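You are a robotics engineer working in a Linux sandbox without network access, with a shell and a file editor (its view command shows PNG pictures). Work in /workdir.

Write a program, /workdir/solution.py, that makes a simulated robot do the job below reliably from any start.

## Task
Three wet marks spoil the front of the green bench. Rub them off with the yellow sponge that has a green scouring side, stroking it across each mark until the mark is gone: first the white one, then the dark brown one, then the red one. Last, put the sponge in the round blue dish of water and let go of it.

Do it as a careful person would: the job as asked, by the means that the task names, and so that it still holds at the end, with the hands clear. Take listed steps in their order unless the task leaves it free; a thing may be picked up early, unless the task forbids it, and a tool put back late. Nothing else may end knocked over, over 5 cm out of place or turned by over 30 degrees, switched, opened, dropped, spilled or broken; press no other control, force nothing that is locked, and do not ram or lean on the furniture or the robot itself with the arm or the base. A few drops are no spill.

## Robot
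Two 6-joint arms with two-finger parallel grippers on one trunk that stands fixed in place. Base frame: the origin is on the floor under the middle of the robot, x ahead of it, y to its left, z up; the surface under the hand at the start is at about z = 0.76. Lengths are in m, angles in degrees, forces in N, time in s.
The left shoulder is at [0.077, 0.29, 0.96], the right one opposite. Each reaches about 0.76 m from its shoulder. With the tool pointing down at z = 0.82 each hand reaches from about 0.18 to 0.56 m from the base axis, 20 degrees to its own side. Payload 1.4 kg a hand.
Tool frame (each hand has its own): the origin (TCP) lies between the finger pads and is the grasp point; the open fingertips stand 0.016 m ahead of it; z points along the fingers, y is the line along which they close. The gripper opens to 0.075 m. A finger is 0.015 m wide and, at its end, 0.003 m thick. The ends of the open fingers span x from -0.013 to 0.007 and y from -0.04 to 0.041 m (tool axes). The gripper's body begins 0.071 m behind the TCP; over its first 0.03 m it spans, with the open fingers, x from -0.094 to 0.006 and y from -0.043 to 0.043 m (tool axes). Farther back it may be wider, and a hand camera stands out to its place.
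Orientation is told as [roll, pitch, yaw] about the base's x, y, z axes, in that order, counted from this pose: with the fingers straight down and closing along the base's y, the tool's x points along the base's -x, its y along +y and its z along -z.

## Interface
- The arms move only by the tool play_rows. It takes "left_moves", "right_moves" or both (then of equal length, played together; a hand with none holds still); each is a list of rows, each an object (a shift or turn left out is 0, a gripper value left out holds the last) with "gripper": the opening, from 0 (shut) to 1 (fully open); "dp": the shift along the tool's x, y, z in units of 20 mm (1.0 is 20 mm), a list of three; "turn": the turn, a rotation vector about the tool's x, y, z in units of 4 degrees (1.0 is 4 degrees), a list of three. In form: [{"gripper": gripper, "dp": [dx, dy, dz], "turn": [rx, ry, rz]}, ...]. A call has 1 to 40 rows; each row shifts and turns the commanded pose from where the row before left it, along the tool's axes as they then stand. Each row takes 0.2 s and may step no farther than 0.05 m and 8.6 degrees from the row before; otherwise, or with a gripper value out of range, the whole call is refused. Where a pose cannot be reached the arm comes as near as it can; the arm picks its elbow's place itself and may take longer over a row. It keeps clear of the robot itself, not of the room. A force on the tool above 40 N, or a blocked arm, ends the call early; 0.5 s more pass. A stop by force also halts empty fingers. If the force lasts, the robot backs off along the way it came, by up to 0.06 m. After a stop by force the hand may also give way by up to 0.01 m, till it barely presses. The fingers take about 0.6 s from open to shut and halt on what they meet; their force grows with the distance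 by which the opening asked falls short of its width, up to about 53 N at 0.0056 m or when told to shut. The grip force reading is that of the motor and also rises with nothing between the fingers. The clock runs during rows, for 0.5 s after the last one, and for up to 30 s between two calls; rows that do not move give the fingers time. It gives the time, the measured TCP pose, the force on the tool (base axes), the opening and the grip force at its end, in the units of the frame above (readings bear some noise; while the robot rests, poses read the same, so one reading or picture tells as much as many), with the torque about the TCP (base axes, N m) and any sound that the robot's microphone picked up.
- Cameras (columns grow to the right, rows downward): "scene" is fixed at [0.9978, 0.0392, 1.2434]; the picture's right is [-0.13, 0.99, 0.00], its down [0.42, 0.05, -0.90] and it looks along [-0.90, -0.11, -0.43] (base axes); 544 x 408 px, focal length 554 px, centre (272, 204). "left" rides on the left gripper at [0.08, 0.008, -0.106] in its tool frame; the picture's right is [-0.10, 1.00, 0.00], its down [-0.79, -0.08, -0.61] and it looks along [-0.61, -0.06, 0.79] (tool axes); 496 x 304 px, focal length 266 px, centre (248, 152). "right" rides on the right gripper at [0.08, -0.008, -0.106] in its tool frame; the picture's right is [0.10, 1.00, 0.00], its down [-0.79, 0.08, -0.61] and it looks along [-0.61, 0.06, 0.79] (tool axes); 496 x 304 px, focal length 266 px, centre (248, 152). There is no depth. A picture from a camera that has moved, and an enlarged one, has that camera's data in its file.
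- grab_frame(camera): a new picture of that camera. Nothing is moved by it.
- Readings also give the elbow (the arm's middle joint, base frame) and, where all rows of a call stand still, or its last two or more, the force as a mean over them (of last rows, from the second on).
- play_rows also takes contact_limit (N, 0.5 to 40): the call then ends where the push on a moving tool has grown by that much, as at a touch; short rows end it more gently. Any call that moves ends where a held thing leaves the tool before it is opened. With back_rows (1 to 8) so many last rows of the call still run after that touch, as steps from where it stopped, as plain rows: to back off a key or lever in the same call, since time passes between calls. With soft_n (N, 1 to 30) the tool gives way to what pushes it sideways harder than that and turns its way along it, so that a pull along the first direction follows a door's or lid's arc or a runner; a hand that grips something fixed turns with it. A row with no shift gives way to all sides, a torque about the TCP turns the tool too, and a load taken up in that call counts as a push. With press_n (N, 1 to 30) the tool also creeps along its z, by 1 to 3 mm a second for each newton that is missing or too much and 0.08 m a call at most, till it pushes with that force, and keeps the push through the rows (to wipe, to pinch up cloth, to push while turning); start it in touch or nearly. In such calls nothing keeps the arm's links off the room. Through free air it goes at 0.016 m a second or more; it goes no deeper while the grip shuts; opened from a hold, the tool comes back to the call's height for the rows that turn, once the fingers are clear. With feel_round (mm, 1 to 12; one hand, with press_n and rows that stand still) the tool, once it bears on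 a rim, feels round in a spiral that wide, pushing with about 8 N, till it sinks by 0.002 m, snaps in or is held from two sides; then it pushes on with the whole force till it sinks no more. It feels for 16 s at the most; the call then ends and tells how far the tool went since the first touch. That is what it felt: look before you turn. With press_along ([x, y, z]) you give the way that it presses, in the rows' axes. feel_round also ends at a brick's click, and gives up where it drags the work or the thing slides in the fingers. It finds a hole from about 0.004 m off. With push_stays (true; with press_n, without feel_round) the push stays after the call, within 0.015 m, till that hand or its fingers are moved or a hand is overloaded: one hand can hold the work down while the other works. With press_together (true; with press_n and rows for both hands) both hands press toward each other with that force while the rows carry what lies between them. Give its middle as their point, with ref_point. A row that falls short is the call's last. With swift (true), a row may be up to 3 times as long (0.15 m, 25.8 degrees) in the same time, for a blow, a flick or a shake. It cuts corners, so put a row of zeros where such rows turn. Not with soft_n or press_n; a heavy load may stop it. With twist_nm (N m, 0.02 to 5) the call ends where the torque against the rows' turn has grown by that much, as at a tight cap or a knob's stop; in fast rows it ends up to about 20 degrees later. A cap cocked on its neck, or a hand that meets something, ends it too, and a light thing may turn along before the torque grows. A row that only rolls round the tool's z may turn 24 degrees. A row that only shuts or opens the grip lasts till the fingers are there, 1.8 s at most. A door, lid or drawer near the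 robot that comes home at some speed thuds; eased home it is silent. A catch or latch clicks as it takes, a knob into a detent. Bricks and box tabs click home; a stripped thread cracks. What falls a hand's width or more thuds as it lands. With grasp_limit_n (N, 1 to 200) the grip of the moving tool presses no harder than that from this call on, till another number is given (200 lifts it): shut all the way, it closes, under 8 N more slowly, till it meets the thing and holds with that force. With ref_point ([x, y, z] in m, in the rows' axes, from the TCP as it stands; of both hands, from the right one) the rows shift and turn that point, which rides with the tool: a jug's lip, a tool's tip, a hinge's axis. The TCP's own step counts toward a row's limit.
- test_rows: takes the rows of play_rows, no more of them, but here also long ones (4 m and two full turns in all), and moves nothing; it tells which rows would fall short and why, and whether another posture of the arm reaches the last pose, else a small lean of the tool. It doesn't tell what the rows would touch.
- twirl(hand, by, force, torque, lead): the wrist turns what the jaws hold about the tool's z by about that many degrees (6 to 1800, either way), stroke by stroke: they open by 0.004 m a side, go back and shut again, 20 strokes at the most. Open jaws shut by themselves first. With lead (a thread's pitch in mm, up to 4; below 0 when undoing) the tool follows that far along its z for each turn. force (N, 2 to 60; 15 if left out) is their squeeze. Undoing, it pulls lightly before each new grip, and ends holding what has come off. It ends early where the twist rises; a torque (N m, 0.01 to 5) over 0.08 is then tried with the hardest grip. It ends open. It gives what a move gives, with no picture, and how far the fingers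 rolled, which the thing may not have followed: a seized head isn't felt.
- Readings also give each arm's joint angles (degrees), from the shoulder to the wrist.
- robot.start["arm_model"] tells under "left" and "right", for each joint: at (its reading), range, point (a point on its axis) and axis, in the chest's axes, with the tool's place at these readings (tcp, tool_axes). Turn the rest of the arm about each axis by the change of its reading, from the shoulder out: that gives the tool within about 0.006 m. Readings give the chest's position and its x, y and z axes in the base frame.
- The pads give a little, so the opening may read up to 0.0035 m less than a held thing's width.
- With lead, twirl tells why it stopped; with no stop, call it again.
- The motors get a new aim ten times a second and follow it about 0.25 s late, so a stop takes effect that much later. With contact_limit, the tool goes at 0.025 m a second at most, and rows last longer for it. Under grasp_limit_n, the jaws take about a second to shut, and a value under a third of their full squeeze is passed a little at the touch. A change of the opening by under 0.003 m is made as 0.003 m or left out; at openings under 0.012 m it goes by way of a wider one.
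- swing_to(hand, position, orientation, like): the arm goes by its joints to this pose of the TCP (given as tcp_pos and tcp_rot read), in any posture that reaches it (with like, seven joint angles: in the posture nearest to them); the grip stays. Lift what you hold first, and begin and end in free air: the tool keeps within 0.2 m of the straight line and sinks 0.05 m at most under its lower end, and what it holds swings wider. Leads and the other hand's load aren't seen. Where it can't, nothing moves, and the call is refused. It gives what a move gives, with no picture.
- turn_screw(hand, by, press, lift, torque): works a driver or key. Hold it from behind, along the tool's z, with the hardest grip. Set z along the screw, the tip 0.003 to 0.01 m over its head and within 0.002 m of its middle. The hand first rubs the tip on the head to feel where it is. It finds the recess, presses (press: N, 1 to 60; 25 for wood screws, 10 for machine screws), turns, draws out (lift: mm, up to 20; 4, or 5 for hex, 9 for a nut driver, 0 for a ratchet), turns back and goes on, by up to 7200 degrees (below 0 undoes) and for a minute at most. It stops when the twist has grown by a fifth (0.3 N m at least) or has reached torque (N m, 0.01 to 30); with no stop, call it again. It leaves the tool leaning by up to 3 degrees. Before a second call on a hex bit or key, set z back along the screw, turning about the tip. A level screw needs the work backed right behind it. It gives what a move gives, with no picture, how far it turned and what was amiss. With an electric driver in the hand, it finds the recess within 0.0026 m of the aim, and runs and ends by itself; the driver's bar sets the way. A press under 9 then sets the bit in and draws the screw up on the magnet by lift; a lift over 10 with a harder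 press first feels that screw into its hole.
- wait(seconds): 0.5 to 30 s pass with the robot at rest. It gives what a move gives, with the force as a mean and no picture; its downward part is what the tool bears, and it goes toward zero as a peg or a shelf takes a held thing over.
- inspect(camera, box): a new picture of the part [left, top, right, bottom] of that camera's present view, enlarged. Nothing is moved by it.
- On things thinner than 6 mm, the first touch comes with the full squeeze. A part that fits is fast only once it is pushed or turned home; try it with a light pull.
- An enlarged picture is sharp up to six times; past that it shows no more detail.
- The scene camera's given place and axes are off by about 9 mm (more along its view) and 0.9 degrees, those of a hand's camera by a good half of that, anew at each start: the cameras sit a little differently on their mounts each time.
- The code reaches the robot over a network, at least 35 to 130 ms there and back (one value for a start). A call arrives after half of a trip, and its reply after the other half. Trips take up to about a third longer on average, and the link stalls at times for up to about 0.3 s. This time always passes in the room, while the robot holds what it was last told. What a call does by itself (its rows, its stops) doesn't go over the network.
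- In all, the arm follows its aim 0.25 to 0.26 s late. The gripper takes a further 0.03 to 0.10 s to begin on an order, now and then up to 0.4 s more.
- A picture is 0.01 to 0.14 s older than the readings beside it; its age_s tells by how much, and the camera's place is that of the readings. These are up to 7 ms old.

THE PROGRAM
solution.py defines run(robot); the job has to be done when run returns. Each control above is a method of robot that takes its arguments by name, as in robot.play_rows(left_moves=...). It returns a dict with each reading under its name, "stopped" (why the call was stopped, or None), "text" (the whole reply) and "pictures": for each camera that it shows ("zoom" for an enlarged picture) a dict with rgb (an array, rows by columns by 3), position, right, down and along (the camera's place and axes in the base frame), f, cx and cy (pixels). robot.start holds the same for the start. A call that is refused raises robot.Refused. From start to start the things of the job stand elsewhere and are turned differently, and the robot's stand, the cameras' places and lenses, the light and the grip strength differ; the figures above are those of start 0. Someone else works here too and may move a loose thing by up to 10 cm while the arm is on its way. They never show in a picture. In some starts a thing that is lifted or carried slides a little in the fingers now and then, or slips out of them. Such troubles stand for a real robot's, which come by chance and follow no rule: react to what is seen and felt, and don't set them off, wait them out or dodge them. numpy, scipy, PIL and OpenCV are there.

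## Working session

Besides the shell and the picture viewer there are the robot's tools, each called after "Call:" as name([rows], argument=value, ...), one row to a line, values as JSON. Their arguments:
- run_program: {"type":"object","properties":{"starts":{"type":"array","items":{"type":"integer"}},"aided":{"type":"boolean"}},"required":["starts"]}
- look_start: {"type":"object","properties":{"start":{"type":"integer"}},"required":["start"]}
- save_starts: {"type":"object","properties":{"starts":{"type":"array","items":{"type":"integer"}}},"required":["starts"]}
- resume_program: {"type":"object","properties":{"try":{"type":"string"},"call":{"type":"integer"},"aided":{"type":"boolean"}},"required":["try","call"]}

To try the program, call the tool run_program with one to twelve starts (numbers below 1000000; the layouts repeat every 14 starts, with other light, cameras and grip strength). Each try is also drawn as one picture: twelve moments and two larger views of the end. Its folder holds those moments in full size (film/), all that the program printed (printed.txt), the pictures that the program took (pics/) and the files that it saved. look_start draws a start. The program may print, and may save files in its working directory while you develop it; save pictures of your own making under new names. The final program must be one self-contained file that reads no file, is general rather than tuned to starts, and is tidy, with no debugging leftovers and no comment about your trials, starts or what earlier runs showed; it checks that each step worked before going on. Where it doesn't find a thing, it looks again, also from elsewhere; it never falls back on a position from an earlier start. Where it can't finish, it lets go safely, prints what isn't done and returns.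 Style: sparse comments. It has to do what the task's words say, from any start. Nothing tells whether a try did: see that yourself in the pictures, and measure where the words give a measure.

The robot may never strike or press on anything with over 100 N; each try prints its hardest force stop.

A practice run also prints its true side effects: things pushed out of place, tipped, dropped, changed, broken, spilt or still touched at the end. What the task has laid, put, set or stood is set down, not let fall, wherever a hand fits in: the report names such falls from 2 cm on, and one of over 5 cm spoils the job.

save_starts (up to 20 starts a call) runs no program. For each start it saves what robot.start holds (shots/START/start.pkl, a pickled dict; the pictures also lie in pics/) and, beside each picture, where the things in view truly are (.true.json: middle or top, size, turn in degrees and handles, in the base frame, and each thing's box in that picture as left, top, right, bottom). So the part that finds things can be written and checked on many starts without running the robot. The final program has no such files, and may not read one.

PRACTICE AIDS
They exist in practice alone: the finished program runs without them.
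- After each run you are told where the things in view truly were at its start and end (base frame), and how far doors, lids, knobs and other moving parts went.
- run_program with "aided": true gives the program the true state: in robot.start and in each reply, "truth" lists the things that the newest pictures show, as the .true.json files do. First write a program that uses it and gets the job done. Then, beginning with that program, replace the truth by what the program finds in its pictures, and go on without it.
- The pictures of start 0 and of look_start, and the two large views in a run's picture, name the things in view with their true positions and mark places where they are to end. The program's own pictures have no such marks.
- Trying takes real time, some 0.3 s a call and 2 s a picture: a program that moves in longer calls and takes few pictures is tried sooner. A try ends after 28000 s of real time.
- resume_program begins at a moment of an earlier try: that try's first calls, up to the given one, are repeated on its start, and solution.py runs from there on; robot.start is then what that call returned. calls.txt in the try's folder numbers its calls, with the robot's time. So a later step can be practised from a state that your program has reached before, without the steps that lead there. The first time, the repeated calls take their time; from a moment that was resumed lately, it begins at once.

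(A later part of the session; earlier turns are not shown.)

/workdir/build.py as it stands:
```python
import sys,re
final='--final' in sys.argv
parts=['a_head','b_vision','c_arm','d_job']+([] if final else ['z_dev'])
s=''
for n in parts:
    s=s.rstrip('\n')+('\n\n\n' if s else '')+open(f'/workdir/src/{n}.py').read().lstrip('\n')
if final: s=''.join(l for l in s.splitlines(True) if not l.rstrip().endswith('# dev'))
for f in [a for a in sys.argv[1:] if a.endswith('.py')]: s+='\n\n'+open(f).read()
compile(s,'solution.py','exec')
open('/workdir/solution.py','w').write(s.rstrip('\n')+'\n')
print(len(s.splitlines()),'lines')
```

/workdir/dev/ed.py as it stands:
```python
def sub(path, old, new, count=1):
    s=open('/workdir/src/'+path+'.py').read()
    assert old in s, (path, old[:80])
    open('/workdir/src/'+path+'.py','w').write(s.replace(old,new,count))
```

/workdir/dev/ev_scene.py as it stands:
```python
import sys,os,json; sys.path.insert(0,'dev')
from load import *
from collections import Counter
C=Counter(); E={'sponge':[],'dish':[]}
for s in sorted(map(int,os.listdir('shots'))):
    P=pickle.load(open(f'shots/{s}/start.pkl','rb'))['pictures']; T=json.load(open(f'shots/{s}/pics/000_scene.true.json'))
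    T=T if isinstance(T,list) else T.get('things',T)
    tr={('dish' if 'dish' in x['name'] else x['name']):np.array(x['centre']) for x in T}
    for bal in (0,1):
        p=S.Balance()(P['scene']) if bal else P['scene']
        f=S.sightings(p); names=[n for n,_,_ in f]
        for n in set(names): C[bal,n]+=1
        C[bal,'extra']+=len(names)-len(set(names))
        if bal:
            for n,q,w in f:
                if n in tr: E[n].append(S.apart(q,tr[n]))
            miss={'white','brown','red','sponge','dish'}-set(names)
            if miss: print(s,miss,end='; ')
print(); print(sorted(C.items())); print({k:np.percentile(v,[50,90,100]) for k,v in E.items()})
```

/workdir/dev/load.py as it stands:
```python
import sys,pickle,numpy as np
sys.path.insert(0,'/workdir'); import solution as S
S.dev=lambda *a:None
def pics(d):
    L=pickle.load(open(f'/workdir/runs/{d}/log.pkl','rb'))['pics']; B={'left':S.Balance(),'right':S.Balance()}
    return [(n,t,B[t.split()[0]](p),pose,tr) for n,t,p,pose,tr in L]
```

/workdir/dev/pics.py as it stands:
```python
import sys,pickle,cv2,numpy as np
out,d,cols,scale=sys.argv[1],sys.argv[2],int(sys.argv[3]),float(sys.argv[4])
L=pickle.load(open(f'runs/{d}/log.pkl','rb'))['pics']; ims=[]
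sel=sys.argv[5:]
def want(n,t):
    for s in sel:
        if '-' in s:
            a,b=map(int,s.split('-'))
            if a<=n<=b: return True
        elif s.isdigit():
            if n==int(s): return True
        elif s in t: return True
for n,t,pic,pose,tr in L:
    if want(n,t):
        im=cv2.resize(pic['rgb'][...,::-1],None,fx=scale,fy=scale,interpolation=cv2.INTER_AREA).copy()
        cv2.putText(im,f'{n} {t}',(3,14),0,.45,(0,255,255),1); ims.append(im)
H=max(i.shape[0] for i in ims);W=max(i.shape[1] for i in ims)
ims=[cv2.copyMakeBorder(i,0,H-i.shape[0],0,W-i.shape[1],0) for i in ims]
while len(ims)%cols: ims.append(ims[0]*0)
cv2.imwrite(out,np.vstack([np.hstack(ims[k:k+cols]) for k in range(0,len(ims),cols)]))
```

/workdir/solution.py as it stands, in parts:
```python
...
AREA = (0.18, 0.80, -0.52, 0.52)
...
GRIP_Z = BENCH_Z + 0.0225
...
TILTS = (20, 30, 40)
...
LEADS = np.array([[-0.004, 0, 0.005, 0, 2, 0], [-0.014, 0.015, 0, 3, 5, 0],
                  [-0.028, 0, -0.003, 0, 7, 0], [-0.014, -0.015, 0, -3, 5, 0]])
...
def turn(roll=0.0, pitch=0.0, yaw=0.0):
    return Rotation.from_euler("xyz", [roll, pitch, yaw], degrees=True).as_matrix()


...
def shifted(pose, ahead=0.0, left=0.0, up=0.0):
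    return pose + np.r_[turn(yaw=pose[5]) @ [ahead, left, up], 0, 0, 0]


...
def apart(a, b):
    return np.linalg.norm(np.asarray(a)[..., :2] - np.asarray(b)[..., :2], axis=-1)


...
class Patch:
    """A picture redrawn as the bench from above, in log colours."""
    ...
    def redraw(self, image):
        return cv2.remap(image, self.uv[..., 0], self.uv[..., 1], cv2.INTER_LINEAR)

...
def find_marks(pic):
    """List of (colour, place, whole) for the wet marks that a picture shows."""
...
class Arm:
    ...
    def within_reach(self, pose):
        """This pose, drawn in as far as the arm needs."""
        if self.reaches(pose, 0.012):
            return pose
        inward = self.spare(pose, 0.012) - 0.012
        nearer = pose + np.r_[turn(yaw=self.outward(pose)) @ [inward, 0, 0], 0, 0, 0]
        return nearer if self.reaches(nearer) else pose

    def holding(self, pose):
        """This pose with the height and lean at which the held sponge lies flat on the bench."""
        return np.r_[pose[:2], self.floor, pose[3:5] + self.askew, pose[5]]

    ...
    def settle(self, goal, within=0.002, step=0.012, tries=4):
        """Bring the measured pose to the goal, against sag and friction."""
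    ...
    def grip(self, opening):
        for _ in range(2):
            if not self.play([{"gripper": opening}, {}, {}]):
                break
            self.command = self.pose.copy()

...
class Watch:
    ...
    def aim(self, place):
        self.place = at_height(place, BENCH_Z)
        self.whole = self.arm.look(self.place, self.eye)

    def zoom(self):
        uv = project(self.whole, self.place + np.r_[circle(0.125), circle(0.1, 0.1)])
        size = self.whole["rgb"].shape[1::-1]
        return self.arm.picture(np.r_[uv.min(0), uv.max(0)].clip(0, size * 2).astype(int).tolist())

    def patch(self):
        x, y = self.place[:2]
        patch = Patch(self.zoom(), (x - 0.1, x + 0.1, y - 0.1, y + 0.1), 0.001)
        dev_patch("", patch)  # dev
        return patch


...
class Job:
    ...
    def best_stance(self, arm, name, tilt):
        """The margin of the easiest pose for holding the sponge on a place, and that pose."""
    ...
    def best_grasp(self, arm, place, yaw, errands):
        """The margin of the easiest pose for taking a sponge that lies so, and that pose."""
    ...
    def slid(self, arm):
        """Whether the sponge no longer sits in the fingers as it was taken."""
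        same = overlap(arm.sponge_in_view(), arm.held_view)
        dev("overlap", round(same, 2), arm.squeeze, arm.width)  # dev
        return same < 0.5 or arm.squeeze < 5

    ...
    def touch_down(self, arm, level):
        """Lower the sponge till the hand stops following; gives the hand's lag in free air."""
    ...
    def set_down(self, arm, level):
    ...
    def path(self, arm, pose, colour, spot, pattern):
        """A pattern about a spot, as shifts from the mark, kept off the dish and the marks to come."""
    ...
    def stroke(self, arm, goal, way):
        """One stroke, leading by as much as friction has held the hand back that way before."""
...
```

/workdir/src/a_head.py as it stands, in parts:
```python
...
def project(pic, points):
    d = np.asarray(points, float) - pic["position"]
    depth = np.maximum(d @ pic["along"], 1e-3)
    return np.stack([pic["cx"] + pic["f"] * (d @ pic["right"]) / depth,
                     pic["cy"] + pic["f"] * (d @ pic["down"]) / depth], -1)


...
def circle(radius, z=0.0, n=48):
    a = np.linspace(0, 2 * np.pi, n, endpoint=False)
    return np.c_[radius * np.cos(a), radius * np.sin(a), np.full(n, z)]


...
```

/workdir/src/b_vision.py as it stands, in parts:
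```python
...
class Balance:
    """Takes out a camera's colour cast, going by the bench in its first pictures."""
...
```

```bash
cd /workdir && for d in 029_start197 030_start225; do echo == $d; grep -E "stroke 0|touch|gripped|share" runs/$d/log.txt | cut -c1-170; done
```

```text
== 029_start197
[14 13.4] share [('sponge', 'left', 0.0, 12.28), ('white', 'left', 0.0, 0.0), ('brown', 'left', 0.0, 0.0), ('red', 'left', 0.0, 0.0), ('dish', 'left', 0.0, 0.0)]
[32 29.3] gripped left [  0.4481   0.2095   0.804  -11.5    -42.      32.8   ] err [ 0.0001 -0.0006  0.0008] 0.0299 10.9 sponge [0.45, 0.218, 0.777] zs [0.765 0.766 0.767
[34 30.8] share [('white', 'left', 0.0, 0.0), ('brown', 'left', 0.0, 0.0), ('red', 'left', 0.0, 0.0), ('dish', 'left', 0.0, 0.0)]
[53 47.5] touch left [  0.5195   0.0714   0.8063 -11.2    -43.7    -24.3   ] err [ 0.004  -0.0019  0.0142] 0.0299 10.4 sponge [0.527, 0.081, 0.778] zs [0.79  0.765 0.769 
[57 54.2] stroke 0 [-0.0051 -0.0013  0.0164] [-0.9     1.6     0.0679] [-0.004  0.     0.005  0.     2.     0.   ] 10.9 [-7.2, 3.3, 6.0] True
[59 59.0] stroke 0 [-0.0014 -0.0017  0.0167] [-0.7     0.7     0.1679] [-0.0004  0.0009  0.005   0.63    0.88    0.    ] 11.0 [-5.2, 2.9, 6.3] True
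[75 71.6] touch left [  0.4668   0.1048   0.8013 -11.6    -43.3    -24.2   ] err [ 0.004 -0.003  0.014] 0.0299 10.9 sponge [0.472, 0.112, 0.777] zs [0.788 0.764 0.769 0.7
[79 78.3] stroke 0 [-0.0031 -0.0023  0.0156] [-1.2     0.8     0.7679] [0.0006 0.0021 0.005  1.12   0.39   0.    ] 11.8 [-7.8, 4.3, 9.2] True
[81 83.3] stroke 0 [-0.0017 -0.0015  0.0148] [-0.8     0.5     0.5679] [0.0027 0.0038 0.005  1.96   0.     0.    ] 11.7 [-8.0, 4.3, 9.7] True
[97 96.5] touch left [  0.5213   0.0729   0.8021 -11.6    -43.7    -24.2   ] err [ 0.0054 -0.0025  0.0185] 0.0316 9.9 sponge [0.528, 0.084, 0.777] zs [0.788 0.764 0.768 0
[102 104.6] stroke 0 [0.0052 0.0013 0.0206] [ 0.1    -1.      0.2679] [0.0039 0.0048 0.005  2.     0.     0.    ] 10.5 [-9.4, 3.5, 6.7] True
[106 112.2] stroke 0 [ 0.0015 -0.0003  0.0206] [ 0.     -0.3     0.0679] [0.0003 0.0039 0.005  1.93   0.7    0.    ] 10.9 [-6.1, 4.0, 5.7] True
[110 115.3] share [('brown', 'left', 0.0, 0.0), ('red', 'left', 0.0, 0.0), ('dish', 'left', 0.0, 0.0)]
[125 127.0] touch left [  0.5472  -0.0495   0.8064 -11.8    -42.7    -34.6   ] err [ 0.0062 -0.0022  0.021 ] 0.0313 9.4 sponge [0.556, -0.034, 0.778] zs [0.788 0.764 0.77
[129 134.1] stroke 0 [0.0021 0.0013 0.0249] [ 0.7    -0.5     0.1736] [-0.0008  0.0041  0.005   1.93    0.91    0.    ] 9.9 [-10.7, 8.3, 5.6] True
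[131 139.0] stroke 0 [ 0.0005 -0.      0.0245] [-0.1     0.      0.3736] [-0.0022  0.0032  0.005   1.44    1.26    0.    ] 9.9 [-8.1, 4.8, 5.8] True
[143 149.5] touch left [  0.5448  -0.0514   0.8073 -11.2    -43.4    -35.3   ] err [ 0.004  -0.0029  0.0183] 0.0313 9.4 sponge [0.554, -0.037, 0.778] zs [0.789 0.765 0.77
[148 157.6] stroke 0 [ 0.0012 -0.0005  0.0241] [ 0.5    -0.2    -0.0264] [-0.0026  0.0032  0.005   1.51    1.26    0.    ] 9.8 [-7.8, 4.3, 3.0] True
[152 165.3] stroke 0 [ 0.0005 -0.0023  0.024 ] [ 0.      0.1    -0.1264] [-0.0034  0.0036  0.005   1.16    1.4     0.    ] 10.4 [-10.5, 7.3, 5.7] True
[156 168.7] share [('red', 'left', 0.0, 0.0), ('dish', 'left', 0.0, 0.0)]
[174 182.7] touch left [  0.4141   0.0104   0.8009 -11.4    -43.4    -39.8   ] err [ 0.0029 -0.0056  0.0158] 0.0316 10.0 sponge [0.423, 0.023, 0.777] zs [0.788 0.764 0.76
[178 189.4] stroke 0 [-0.0094 -0.0008  0.0148] [-1.5     2.3     1.1566] [-0.0038  0.0051  0.005   1.16    1.33    0.    ] 10.9 [-6.5, 5.3, 8.3] True
[180 194.1] stroke 0 [-0.004  -0.0006  0.0143] [-0.4     0.9     0.6566] [0.0028 0.0057 0.005  2.     0.     0.    ] 11.8 [-6.9, 6.6, 9.5] True
[193 205.1] touch left [  0.3911   0.0855   0.7968 -11.8    -43.4    -39.7   ] err [ 0.0047 -0.0046  0.0151] 0.0316 11.4 sponge [0.398, 0.095, 0.776] zs [0.787 0.763 0.76
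[197 212.0] stroke 0 [-0.0308  0.0032  0.0126] [-1.9     7.5     4.3566] [0.0056 0.0062 0.005  2.     0.     0.    ] 10.3 [-15.3, 15.5, 27.5] True
[199 217.4] stroke 0 [-0.0237  0.0004  0.0129] [-1.9     6.4     4.1566] [0.008  0.0039 0.005  2.     0.     0.    ] 10.1 [-13.9, 14.7, 28.6] True
[212 228.4] touch left [  0.4146   0.0292   0.7995 -11.8    -43.5    -39.5   ] err [ 0.0042 -0.0031  0.0157] 0.0316 10.1 sponge [0.423, 0.041, 0.777] zs [0.788 0.763 0.76
[216 235.8] stroke 0 [ 0.0018 -0.0018  0.0157] [-1.2     0.7     0.7566] [0.008  0.0036 0.005  2.     0.     0.    ] 11.4 [-6.3, 5.9, 9.2] True
[218 241.1] stroke 0 [ 0.0015 -0.0001  0.0156] [-0.7     0.5     0.6566] [0.0067 0.0048 0.005  2.     0.     0.    ] 11.5 [-5.5, 5.2, 9.1] True
[232 252.8] touch left [  0.4145   0.0223   0.7998 -11.7    -43.5    -39.8   ] err [ 0.004  -0.0034  0.0157] 0.0316 10.7 sponge [0.423, 0.034, 0.777] zs [0.788 0.763 0.76
[237 260.7] stroke 0 [ 0.0027 -0.0006  0.0163] [-0.4     0.      0.5566] [0.0057 0.0049 0.005  2.     0.     0.    ] 11.2 [-2.7, 2.7, 8.8] True
[241 268.6] stroke 0 [ 0.0004 -0.0026  0.0158] [-1.2     0.      0.6566] [0.0038 0.0053 0.005  2.     0.     0.    ] 11.8 [-5.7, 4.6, 8.7] True
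[246 272.6] share [('dish', 'left', 0.0, 0.0)]
[264 290.1] touch left [  0.3377  -0.1813   0.8149 -11.5    -43.     -58.3   ] err [ 0.003  -0.0038  0.0151] 0.0313 9.9 sponge [0.355, -0.163, 0.782] zs [0.793 0.769 0.77
== 030_start225
[14 14.0] share [('sponge', 'left', 0.0, 12.28), ('white', 'left', 0.0, 0.0), ('brown', 'left', 0.0, 0.0), ('red', 'left', 0.0, 0.0), ('dish', 'left', 0.0, 0.0)]
[30 29.2] gripped left [  0.4486   0.2098   0.804  -10.8    -42.4     32.9   ] err [ 0.     -0.0001  0.    ] 0.0315 10.5 sponge [0.45, 0.219, 0.777] zs [0.765 0.766 0.767
[32 30.7] share [('white', 'left', 0.0, 0.0), ('brown', 'left', 0.0, 0.0), ('red', 'left', 0.0, 0.0), ('dish', 'left', 0.0, 0.0)]
[51 47.6] touch left [  0.5206   0.0694   0.8058 -10.9    -44.4    -23.7   ] err [ 0.0051 -0.0016  0.0133] 0.0315 9.9 sponge [0.527, 0.081, 0.778] zs [0.789 0.764 0.768 0
[55 54.5] stroke 0 [-0.0041 -0.0017  0.0167] [-1.      1.5     0.3666] [-0.004  0.     0.005  0.     2.     0.   ] 10.2 [-6.4, 2.4, 6.6] True
[57 59.5] stroke 0 [-0.0014 -0.0022  0.0171] [-0.8     0.5     0.2666] [-0.0011  0.0012  0.005   0.7     0.95    0.    ] 10.4 [-6.9, 3.3, 5.4] True
[77 84.4] share [('sponge', 'left', 0.0, 15.6), ('white', 'left', 0.0, 0.0), ('brown', 'left', 0.0, 0.0), ('red', 'left', 0.0, 0.0), ('dish', 'left', 0.0, 0.0)]
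[100 100.7] gripped left [  0.4917   0.1587   0.7932   0.5    -39.6    -54.9   ] err [0. 0. 0.] 0.0313 11.1 sponge [0.496, 0.163, 0.777] zs [0.765 0.765 0.765 0.764] rel 
[102 102.2] share [('white', 'left', 0.0, 0.0), ('brown', 'left', 0.0, 0.0), ('red', 'left', 0.0, 0.0), ('dish', 'left', 0.0, 0.0)]
[117 115.2] touch left [  0.5142   0.0652   0.7949   0.5    -40.3    -26.2   ] err [ 0.0048 -0.003   0.0181] 0.0315 12.6 sponge [0.521, 0.079, 0.777] zs [0.765 0.767 0.76
[121 122.1] stroke 0 [-0.0305  0.0018  0.0172] [ 0.6     7.7    -0.1528] [-0.0001  0.0028  0.005   1.26    0.6     0.    ] 12.8 [-11.9, 6.1, 16.2] True
[123 127.4] stroke 0 [-0.0301  0.003   0.0167] [ 1.      8.5    -0.4528] [0.008  0.0015 0.005  0.84   0.     0.    ] 12.6 [-13.4, 6.7, 19.0] True
[135 137.7] touch left [  0.5144   0.0652   0.7943   0.4    -40.9    -26.3   ] err [ 0.0056 -0.0024  0.0177] 0.0315 12.1 sponge [0.521, 0.079, 0.776] zs [0.765 0.766 0.76
[140 145.8] stroke 0 [-0.0121 -0.0031  0.0191] [-0.7     4.4    -0.0528] [ 0.008  -0.0006  0.005   0.14    0.      0.    ] 12.9 [-11.3, 5.3, 13.3] True
[144 153.8] stroke 0 [-0.0277 -0.0007  0.0172] [-0.4     8.1    -0.2528] [0.008  0.0016 0.005  0.63   0.     0.    ] 12.5 [-14.6, 6.9, 18.0] True
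[148 157.0] share [('brown', 'left', 0.0, 0.0), ('red', 'left', 0.0, 0.0), ('dish', 'left', 0.0, 0.0)]
[166 173.2] touch left [  0.5451  -0.0495   0.7984   0.6    -41.3    -36.    ] err [ 0.0056 -0.0016  0.0209] 0.0313 12.2 sponge [0.555, -0.031, 0.777] zs [0.766 0.767 0.7
[170 180.3] stroke 0 [0.0104 0.0045 0.026 ] [ 0.6   -1.    -0.006] [0.008  0.0021 0.005  0.91   0.     0.    ] 12.3 [-7.6, 6.5, 6.0] True
[172 185.5] stroke 0 [-0.0019  0.0036  0.0244] [ 0.6    1.1   -0.006] [ 0.0007 -0.001   0.005   0.49    0.7     0.    ] 12.4 [-7.4, 6.9, 6.8] True
[184 195.8] touch left [  0.5438  -0.049    0.7986   0.     -40.9    -36.1   ] err [0.0058 0.0001 0.0187] 0.0313 11.6 sponge [0.554, -0.031, 0.777] zs [0.766 0.767 0.764 
[189 204.1] stroke 0 [0.0065 0.0015 0.0249] [ 0.5   -1.4   -0.006] [ 0.002  -0.0035  0.005   0.07    0.      0.    ] 12.4 [-8.5, 6.3, 4.8] True
[193 211.6] stroke 0 [ 0.0003 -0.0014  0.0253] [ 0.    -0.3   -0.206] [-0.0025 -0.0046  0.005  -0.28    0.98    0.    ] 12.7 [-4.6, 2.6, 4.8] True
[197 215.0] share [('red', 'left', 0.0, 0.0), ('dish', 'left', 0.0, 0.0)]
[212 228.6] touch left [  0.4101   0.0159   0.7961   0.7    -40.6    -40.1   ] err [ 0.0051 -0.0024  0.0124] 0.0315 12.2 sponge [0.42, 0.031, 0.777] zs [0.765 0.767 0.764
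[216 235.5] stroke 0 [-0.0481 -0.001   0.0106] [-0.4    11.     -0.1428] [-0.0027 -0.0036  0.005  -0.28    1.19    0.    ] 13.6 [-13.5, 11.8, 21.3] True
[218 240.6] stroke 0 [-0.0434  0.0002  0.0098] [-0.6    11.3    -0.0428] [ 0.008  -0.0029  0.005  -0.      0.      0.    ] 13.4 [-15.8, 13.8, 26.0] True
[230 251.2] touch left [  0.3943   0.0057   0.7952   0.4    -40.9    -40.3   ] err [ 0.0066 -0.0012  0.0143] 0.0315 12.5 sponge [0.406, 0.023, 0.776] zs [0.765 0.766 0.76
[234 258.1] stroke 0 [-0.0429  0.0049  0.0126] [ 1.1    11.4    -0.4428] [ 0.008  -0.0031  0.005   0.42    0.      0.    ] 12.6 [-15.1, 13.8, 24.1] True
[236 263.4] stroke 0 [-0.0405  0.0041  0.0127] [ 1.2    10.9    -0.8428] [ 0.008  -0.0065  0.005  -0.35    0.      0.    ] 12.9 [-13.9, 14.7, 26.3] True
[249 274.6] touch left [  0.4119   0.0211   0.7946   0.6    -41.     -40.5   ] err [ 0.0069 -0.001   0.0154] 0.0315 12.6 sponge [0.422, 0.037, 0.776] zs [0.764 0.766 0.76
[254 282.9] stroke 0 [-0.0449  0.0008  0.0117] [-0.7    11.7     0.3572] [ 0.008  -0.0093  0.005  -1.19    0.      0.    ] 11.9 [-12.5, 15.5, 26.5] True
[258 290.6] stroke 0 [-0.0414  0.0071  0.0126] [ 1.7    11.3    -0.1428] [ 0.008  -0.0099  0.005  -0.7     0.      0.    ] 11.8 [-13.7, 15.2, 27.2] True
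[262 293.9] share [('dish', 'left', 0.0, 0.0)]
[283 313.9] touch left [  0.3347  -0.1872   0.8044   0.8    -33.8    -61.1   ] err [ 0.0048 -0.0037  0.0196] 0.0313 12.1 sponge [0.354, -0.165, 0.782] zs [0.768 0.775 0.7
```

```bash
cd /workdir && for d in 030_start204 030_start201 030_start227; do tac runs/$d/log.txt | awk '{print} /hover/{exit}' | tac | cut -c1-290; done; ls runs/030_start204/film; python dev/pics.py /tmp/p.png 030_start204 3 1.2 388-425
```

```text
[392 460.2] hover right [  0.4957  -0.2926   0.8649  -1.7    -31.6     -0.8   ] err [-0.0011 -0.0012 -0.0044] 0.0315 9.3 sponge [0.498, -0.293, 0.852] zs [0.861 0.846 0.844 0.861] rel [ 0.0023 -0.0004 -0.0129] dish-sponge [ 0.003 -0.009]
[395 463.9] lowering 0.8202 0.00666000000000011 0.006 0.7971 [-2.5, -0.7, 2.6]
[396 464.9] lowering 0.8117 0.006160000000000054 0.00666000000000011 0.7971 [-1.2, -0.5, 1.2]
[397 465.9] lowering 0.8037 0.006160000000000054 0.006160000000000054 0.7971 [1.8, -0.4, 2.3]
[398 466.9] lowering 0.7968 0.007260000000000044 0.006160000000000054 0.7971 [0.0, -0.4, 3.0]
[399 468.0] lowering 0.7932 0.011660000000000115 0.007260000000000044 0.7971 [-1.1, -0.2, 5.2]
[400 469.0] DISH MOVED [0.502, -0.302, 0.787] [0.508, -0.302, 0.787]
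[400 469.0] lowering 0.7906 0.017060000000000075 0.007260000000000044 0.7971 [-1.0, -0.2, 5.3]
[401 469.0] touch right [  0.5079  -0.2918   0.7906  -1.4    -35.      -1.    ] err [ 0.0111 -0.0004  0.0171] 0.0317 10.2 sponge [0.511, -0.292, 0.781] zs [0.769 0.771 0.77  0.769] rel [ 0.0031 -0.0001 -0.0096] dish-sponge [-0.003 -0.01 ]
[406 473.2] release right [  0.5038  -0.2917   0.7944  -1.5    -34.      -0.9   ] err [ 0.007  -0.0003  0.0009] 0.0315 9.4 sponge [0.507, -0.292, 0.782] zs [0.771 0.773 0.771 0.77 ] rel [ 0.0032 -0.0002 -0.0124] dish-sponge [ 0.001 -0.01 ]
[411 478.3] left behind 0.20445526
[419 486.7] in dish 0.40092064883822887 None
[420 494.7] END [] 1 1389
[421 498.1] STOP left None ['left hand out of reach, approached as far as the arm can: row 14 (row 14: joint 4 at its end (1 is at the shoulder); short by 0.008 m and 1.0 degrees)'] [  0.24   0.38   1.03   0.   -10.    15.  ] [ 0.3714  0.2282  1.0432  0.2    -6.5    -6.2   ] 0.0749 0.0
[421 498.1] EXTRA {'left hand out of reach, approached as far as the arm can': 'row 14 (row 14: joint 4 at its end (1 is at the shoulder); short by 0.008 m and 1.0 degrees)'}
[593 759.6] hover right [  0.4502  -0.2029   0.8715   2.2    -29.5     13.4   ] err [-0.0018  0.0002 -0.0039] 0.0295 10.4 sponge [0.451, -0.203, 0.859] zs [0.844 0.844 0.854 0.852] rel [ 0.0008 -0.0003 -0.0125] dish-sponge [ 0.014 -0.008]
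[596 763.1] lowering 0.8188 0.0048000000000000265 0.006 0.7981 [-0.3, -0.6, 3.6]
[597 764.1] lowering 0.8108 0.0048000000000000265 0.005 0.7981 [-0.1, 0.4, 2.5]
[598 765.0] lowering 0.803 0.0050000000000001155 0.005 0.7981 [-0.3, -0.5, 2.6]
[599 766.0] lowering 0.7957 0.005700000000000038 0.0050000000000001155 0.7981 [1.6, -0.3, 1.9]
[600 767.0] lowering 0.7916 0.009600000000000053 0.005700000000000038 0.7981 [-1.5, -0.2, 5.1]
[601 767.9] DISH MOVED [0.466, -0.211, 0.787] [0.47, -0.21, 0.787]
[601 767.9] lowering 0.789 0.015000000000000124 0.005700000000000038 0.7981 [-2.4, -0.2, 6.5]
[602 767.9] touch right [  0.4607  -0.2006   0.789    2.2    -32.9     13.4   ] err [0.0087 0.0025 0.015 ] 0.0299 11.1 sponge [0.463, -0.2, 0.781] zs [0.769 0.769 0.772 0.77 ] rel [ 0.0024  0.0001 -0.008 ] dish-sponge [ 0.007 -0.01 ]
[607 771.8] release right [  0.4567  -0.2008   0.7935   2.2    -32.      13.4   ] err [ 0.0047  0.0023 -0.0005] 0.0295 10.6 sponge [0.46, -0.201, 0.783] zs [0.771 0.771 0.773 0.772] rel [ 0.0032 -0.001  -0.0105] dish-sponge [ 0.01  -0.009]
[612 776.7] left behind 0.105572656
[618 782.3] in dish 0.32197004085338177 None
[619 785.6] END [] 7 2053
[620 788.6] STOP left None ['left hand out of reach, approached as far as the arm can: row 12 (row 12: joint 4 at its end (1 is at the shoulder); short by 0.006 m and 1.0 degrees)'] [  0.24   0.38   1.03   0.   -10.    15.  ] [ 0.3434  0.246   1.0451  0.     -4.8    -7.1   ] 0.0751 0.1
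[620 788.6] EXTRA {'left hand out of reach, approached as far as the arm can': 'row 12 (row 12: joint 4 at its end (1 is at the shoulder); short by 0.006 m and 1.0 degrees)'}
[338 393.4] hover left [  0.391   -0.2053   0.8686  -1.7    -32.     -56.7   ] err [-0.0003  0.0008  0.0006] 0.0313 9.0 sponge [0.396, -0.204, 0.849] zs [0.834 0.843 0.843 0.834] rel [ 0.0017  0.0049 -0.0196] dish-sponge [-0.001  0.   ]
[341 397.3] lowering 0.8071 -0.0031999999999999806 0.006 0.7989 [6.9, -10.8, -0.8]
[342 398.3] lowering 0.8048 0.0024999999999999467 0.006 0.7989 [6.8, -9.1, 1.4]
[343 399.3] lowering 0.8024 0.008099999999999996 0.006 0.7989 [0.4, -0.3, 2.5]
[344 400.3] lowering 0.7991 0.012800000000000034 0.006 0.7989 [-1.6, 1.7, 3.6]
[345 401.3] DISH MOVED [0.396, -0.206, 0.787] [0.399, -0.21, 0.787]
[345 401.3] lowering 0.7989 0.020600000000000063 0.006 0.7989 [-0.7, 3.1, 3.9]
[346 401.3] touch left [  0.3951  -0.2128   0.7989  -1.7    -34.     -56.7   ] err [ 0.0038 -0.0067  0.0206] 0.0315 8.6 sponge [0.4, -0.211, 0.782] zs [0.769 0.772 0.772 0.769] rel [ 0.0012  0.0051 -0.0169] dish-sponge [-0.001  0.001]
[352 406.4] release left [  0.3929  -0.2089   0.8042  -1.7    -32.8    -56.7   ] err [ 0.0016 -0.0028  0.0009] 0.0313 8.5 sponge [0.398, -0.208, 0.784] zs [0.771 0.774 0.774 0.771] rel [ 0.002   0.0048 -0.0202] dish-sponge [ 0.001 -0.002]
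[357 411.8] left behind 0.037723623
[358 413.0] STOP left None ['left hand out of reach, approached as far as the arm can: row 2 (row 2: the arm is stretched; short by 0.004 m and 0.0 degrees)'] [  0.3913  -0.2061   0.8583  -1.4    -32.1    -56.9365] [  0.3906  -0.2059   0.8828  -1.7    -32.2    -56.8   ] 0.075 0.0
[358 413.0] EXTRA {'left hand out of reach, approached as far as the arm can': 'row 2 (row 2: the arm is stretched; short by 0.004 m and 0.0 degrees)'}
[363 424.3] in dish 0.5104146081182562 None
[364 428.3] END [] 3 1127
[365 431.2] STOP left None ['left hand out of reach, approached as far as the arm can: row 11 (row 11: joint 4 at its end (1 is at the shoulder); short by 0.008 m and 1.0 degrees)'] [  0.24   0.38   1.03   0.   -10.    15.  ] [ 0.3305  0.254   1.0491 -0.4    -4.9    -9.2   ] 0.075 0.0
[365 431.2] EXTRA {'left hand out of reach, approached as far as the arm can': 'row 11 (row 11: joint 4 at its end (1 is at the shoulder); short by 0.008 m and 1.0 degrees)'}
00_0s.png
01_27s.png
02_62s.png
03_92s.png
04_124s.png
05_167s.png
06_222s.png
07_307s.png
08_386s.png
09_413s.png
10_447s.png
11_503s.png
```

View /tmp/p.png

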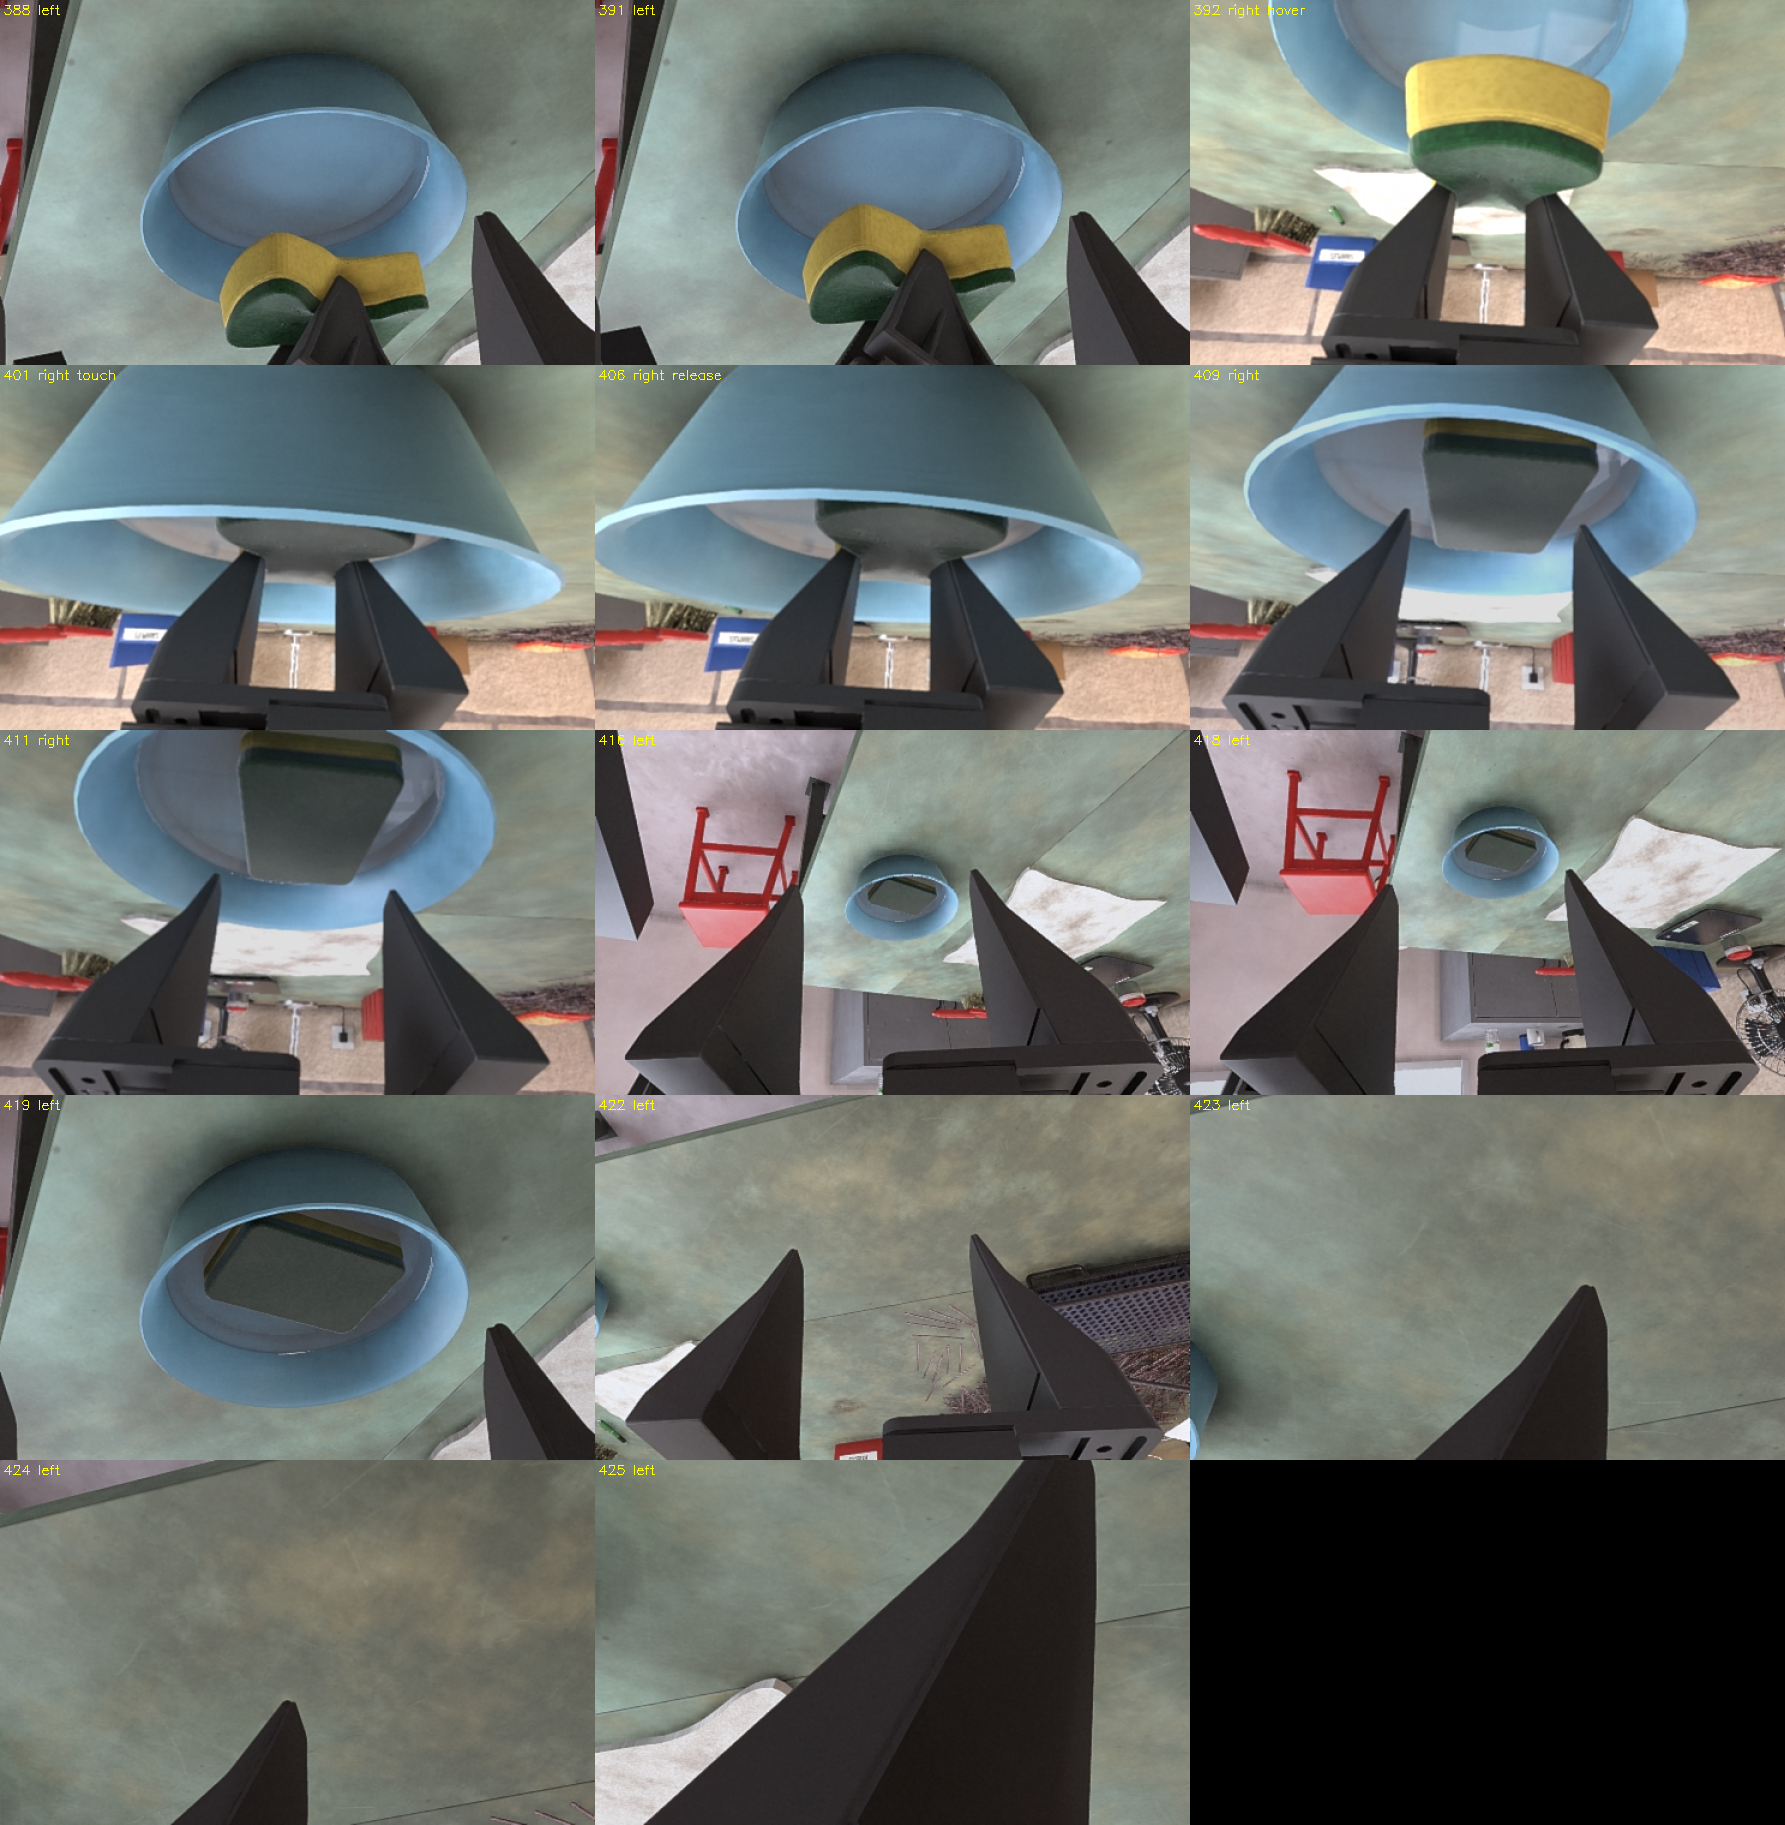

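```bash
cd /workdir && python - <<'E'
import sys; sys.path.insert(0,'dev')
from ed import sub
sub('d_job','''        # A little more upright, the hand keeps its camera off the rim
        ease, pose = self.best_stance(arm, "dish", min(arm.tilt, 33))
        if ease < 0.02:
            pose = self.best_stance(arm, "dish", arm.tilt)[1]
        hover = shifted(arm.holding(pose), up=0.08)
''','''        hover = shifted(arm.holding(self.best_stance(arm, "dish", arm.tilt)[1]), up=0.08)
''')
sub('d_job','''        arm.settle(hover, 0.004, tries=2)
        closer''','''        arm.settle(arm.within_reach(hover), 0.004, tries=2)
        closer''')
sub('d_job','''        arm.tilt, arm.floor, arm.held_at = -grasp[4], arm.pose[2], arm.pose[:3]
''','''        arm.tilt, arm.held_at = -grasp[4], arm.pose[:3]
        arm.floor = arm.pose[2] if arm.pose[2] < GRIP_Z + 0.035 else GRIP_Z + 0.01
''')
sub('d_job','''        self.holder, self.lie = arm, sponge.lie
''','''        self.holder, self.lie, self.in_vain = arm, sponge.lie, 0
''')
sub('d_job','''        self.setbacks = 0

''','''        self.setbacks = self.in_vain = 0

''')
sub('d_job','''                print("done:", self.todo.pop(0))
''','''                print("done:", self.todo.pop(0))
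                self.in_vain = 0
''')
sub('d_job','''                self.setbacks += 1
''','''                self.setbacks += 1
                self.in_vain += 1
''')
sub('d_job','''        if self.holder is not arm or self.best_stance(arm, name, arm.tilt)[0] < 0 or self.slid(arm):
            self.lay_down''','''        if (self.holder is not arm or self.best_stance(arm, name, arm.tilt)[0] < 0
                or self.slid(arm) or self.in_vain % 4 == 3):
            self.lay_down''')
sub('d_job','''                ease = self.best_grasp(arm, sponge.place, sponge.yaw, [])[0]
            else:
                ease = max(self.best_stance(arm, name, tilt)[0] for tilt in TILTS)
            return 35 * (0.05 - ease) + 10 * (ease < 0.005)
''','''                ease = self.best_grasp(arm, sponge.place, sponge.yaw, [])[0]
            else:
                ease = max(self.best_stance(arm, name, tilt)[0] for tilt in TILTS)
            return (12 if name == "sponge" else 35) * (0.05 - ease) + 10 * (ease < 0.005)
''')
sub('d_job','''sum(1 - 0.1 * k for k''','''sum(1.5 - 0.2 * k for k''')
sub('d_job','''            if apart(start, end) > 0.005 and not self.stroke(arm, pressed + np.r_[end, 0, 0, 0], end - start):
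                pressed[2] += 0.003
''','''            if apart(start, end) > 0.005:
                self.stroke(arm, pressed + np.r_[end, 0, 0, 0], end - start)
''')
sub('d_job','''        if ran:
            behind = np.r_[turn(yaw=-goal[5]) @ (arm.command - arm.pose)[:3], (arm.command - arm.pose)[3:]]
            span = np.array([0.012, 0.012, 0, 2, 2, 0])
            lead[:] = (0.3 * lead + 0.7 * behind).clip(LEADS[kind] - span, LEADS[kind] + span)
        return ran
''','''        # A hand that wedges itself against the bench strokes higher from then on
        wedged = not ran or arm.force[2] > 13
        lead[2] += 0.006 if wedged else -0.001
        if not wedged:
            behind = arm.command - arm.pose
            behind[:3] = turn(yaw=-goal[5]) @ [*behind[:2], lead[2]]
            lead += 0.7 * (behind - lead)
        lead[:] = lead.clip(LEADS[kind] - [0.012, 0.012, 0, 2, 2, 0], LEADS[kind] + [0.012, 0.012, 0.012, 2, 2, 0])
''')
sub('c_arm','''        self.squeeze = reply[self.side + "_finger_force"]
''','''        self.squeeze = reply[self.side + "_finger_force"]
        self.force = reply[self.side + "_force"]
''')
sub('d_job','''            if self.holder:
                self.set_down(self.holder, self.holder.floor)

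        for action in (self.regroup, let_go, let_go_here, *(arm.park for arm in self.arms)):
''','''            if self.holder:
                with suppress(Trouble):
                    self.touch_down(self.holder, self.holder.floor)
                self.holder.grip(1)

        for action in (self.regroup, let_go, let_go_here, *(arm.park for arm in self.arms)):
''')
sub('b_vision','''        self.log = self.redraw(c.log)
''','''        self.log = self.redraw(c.log)
        self.overexposed = self.log.min(2) > c.log.max() - 0.03
''')
sub('b_vision','''    patch = Patch(pic, AREA, 0.002)
''','''    patch = Patch(pic, AREA, 0.002)
    patch.log[patch.overexposed] += 0.12
''')
sub('z_dev','c + [-0.12, 0.08, 0.42]','c + [-0.22, 0.08, 0.38]')
sub('z_dev','w.place = c + [dx, dy, 0]; pic = w.zoom()','w.aim(c + [dx, dy, 0]); pic = w.zoom()')
E
cp solution.py /tmp/old_solution.py; python build.py
cat > dev/ev_marks.py <<'E'
import sys,pickle,glob,re,numpy as np
sys.path.insert(0,'/workdir'); sys.path.insert(0,'/tmp'); import solution as S, old_solution as O
from collections import Counter
C=Counter()
for d in sys.argv[1:]:
    L=open(d+'/log.txt').read(); first=int(re.search(r'\[(\d+) \S+\] (?:held fit|miss)',L).group(1))
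    for n,t,p,pose,tr in pickle.load(open(f'{d}/log.pkl','rb'))['pics']:
        if (n<10 or first-10<n<first) and p['f']<300 and ' ' not in t:
            a,b=([m[0] for m in M.find_marks(p)] for M in (O,S))
            if sorted(a)!=sorted(b): print(d,n,t,a,b)
            for k in set(b): C[k]+=1
            C['n']+=1; C['extra']+=len(b)-len(set(b))
print(C)
E
python dev/ev_marks.py runs/028* runs/029* runs/030*; python dev/ev_scene.py
```

```text
1390 lines
runs/029_start198 31 left ['white'] ['white', 'white']
runs/029_start205 2 left ['white', 'brown', 'red'] ['white', 'brown', 'red', 'white']
runs/029_start208 34 left ['white'] ['white', 'white']
runs/029_start214 34 left ['brown', 'red'] ['brown']
runs/030_start227 8 right ['red', 'brown'] ['white', 'red', 'brown']
Counter({'n': 167, 'white': 146, 'brown': 134, 'red': 131, 'extra': 18})
1 {'brown'}; 5 {'brown', 'red'}; 7 {'brown'}; 9 {'brown', 'red'}; 11 {'brown', 'red'}; 13 {'brown', 'red'}; 15 {'brown'}; 102 {'brown'}; 108 {'brown', 'red'}; 111 {'brown'}; 113 {'red'}; 124 {'brown', 'red'}; 129 {'brown'}; 139 {'red'}; 147 {'brown'}; 148 {'red'}; 150 {'brown', 'red'}; 151 {'red'}; 152 {'red'}; 
[((0, 'brown'), 64), ((0, 'dish'), 80), ((0, 'extra'), 2), ((0, 'red'), 67), ((0, 'sponge'), 80), ((0, 'white'), 78), ((1, 'brown'), 66), ((1, 'dish'), 80), ((1, 'extra'), 3), ((1, 'red'), 68), ((1, 'sponge'), 80), ((1, 'white'), 80)]
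{'sponge': array([0.0195, 0.044 , 0.0846]), 'dish': array([0.0222, 0.0487, 0.1693])}
```

```bash
cd /workdir && cat > /tmp/e.py <<'E'
import sys,pickle,glob,re,numpy as np,cv2
sys.path.insert(0,'/workdir'); import solution as S
np.set_printoptions(precision=3)
for n,t,p,pose,tr in pickle.load(open('runs/030_start227/log.pkl','rb'))['pics']:
    if n in (34,36): print(n,[m[0] for m in S.find_marks(p)])
ims=[]
for d in sorted(glob.glob('runs/02[489]*')+glob.glob('runs/030*')):
    L=open(d+'/log.txt').read(); sv=eval(re.sub(r'array','',re.search(r'survey (\{.*\})',L).group(1)))
    for n,t,p,pose,tr in pickle.load(open(f'{d}/log.pkl','rb'))['pics']:
        if n<10:
            if '024' in d: p=S.Balance()(p)
            for c,q,w in S.find_marks(p):
                if S.apart(q,sv[c])>0.08:
                    print(d,n,t,c,q,w); u,v=S.project(p,q).astype(int); im=cv2.copyMakeBorder(p['rgb'],60,60,60,60,0)[v:v+120,u:u+120,::-1].copy(); cv2.circle(im,(60,60),20,(0,255,255)); ims.append(cv2.resize(im,(240,240)))
while len(ims)%7: ims.append(ims[0]*0)
cv2.imwrite('/tmp/p.png',np.vstack([np.hstack(ims[k:k+7]) for k in range(0,len(ims),7)]))
E
python /tmp/e.py
```

```text
34 ['white', 'brown', 'red']
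36 ['white', 'brown', 'red']
runs/024_start26 2 left white [ 0.656 -0.303  0.76 ] False
runs/024_start31 2 left white [ 0.66  -0.424  0.76 ] False
runs/024_start31 4 left white [ 0.647 -0.429  0.76 ] False
runs/024_start31 4 left brown [ 0.243 -0.201  0.76 ] False
runs/024_start36 4 left brown [ 0.676 -0.14   0.76 ] True
runs/024_start36 6 right white [ 0.786 -0.458  0.76 ] False
runs/024_start38 2 left white [ 0.699 -0.457  0.76 ] False
runs/024_start38 4 left white [ 0.68  -0.449  0.76 ] False
runs/024_start38 8 right white [ 0.787 -0.173  0.76 ] True
runs/024_start41 4 left white [ 0.604 -0.35   0.76 ] False
runs/024_start41 4 left brown [ 0.246 -0.2    0.76 ] False
runs/028_start119 4 left white [ 0.294 -0.162  0.76 ] False
runs/028_start31 2 left white [ 0.66  -0.423  0.76 ] False
runs/028_start31 4 left white [ 0.646 -0.433  0.76 ] False
runs/028_start41 4 left white [ 0.604 -0.351  0.76 ] False
runs/028_start41 4 left brown [ 0.246 -0.197  0.76 ] False
runs/029_start197 4 left brown [ 0.613 -0.073  0.76 ] True
runs/029_start201 2 left white [ 0.709 -0.379  0.76 ] False
runs/029_start205 2 left white [ 0.729 -0.488  0.76 ] False
runs/029_start206 2 left white [ 0.701 -0.434  0.76 ] False
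runs/029_start206 2 left white [ 0.787 -0.162  0.76 ] False
runs/029_start206 4 left white [ 0.687 -0.446  0.76 ] False
runs/029_start206 6 right white [ 0.778 -0.179  0.76 ] True
runs/029_start206 8 right white [ 0.787 -0.172  0.76 ] True
runs/029_start213 2 left white [ 0.788 -0.102  0.76 ] False
runs/030_start201 2 left white [ 0.709 -0.379  0.76 ] False
runs/030_start225 4 left brown [ 0.627 -0.07   0.76 ] True
runs/030_start227 2 left white [ 0.771 -0.117  0.76 ] False
runs/030_start237 4 left red [ 0.235 -0.188  0.76 ] False
```

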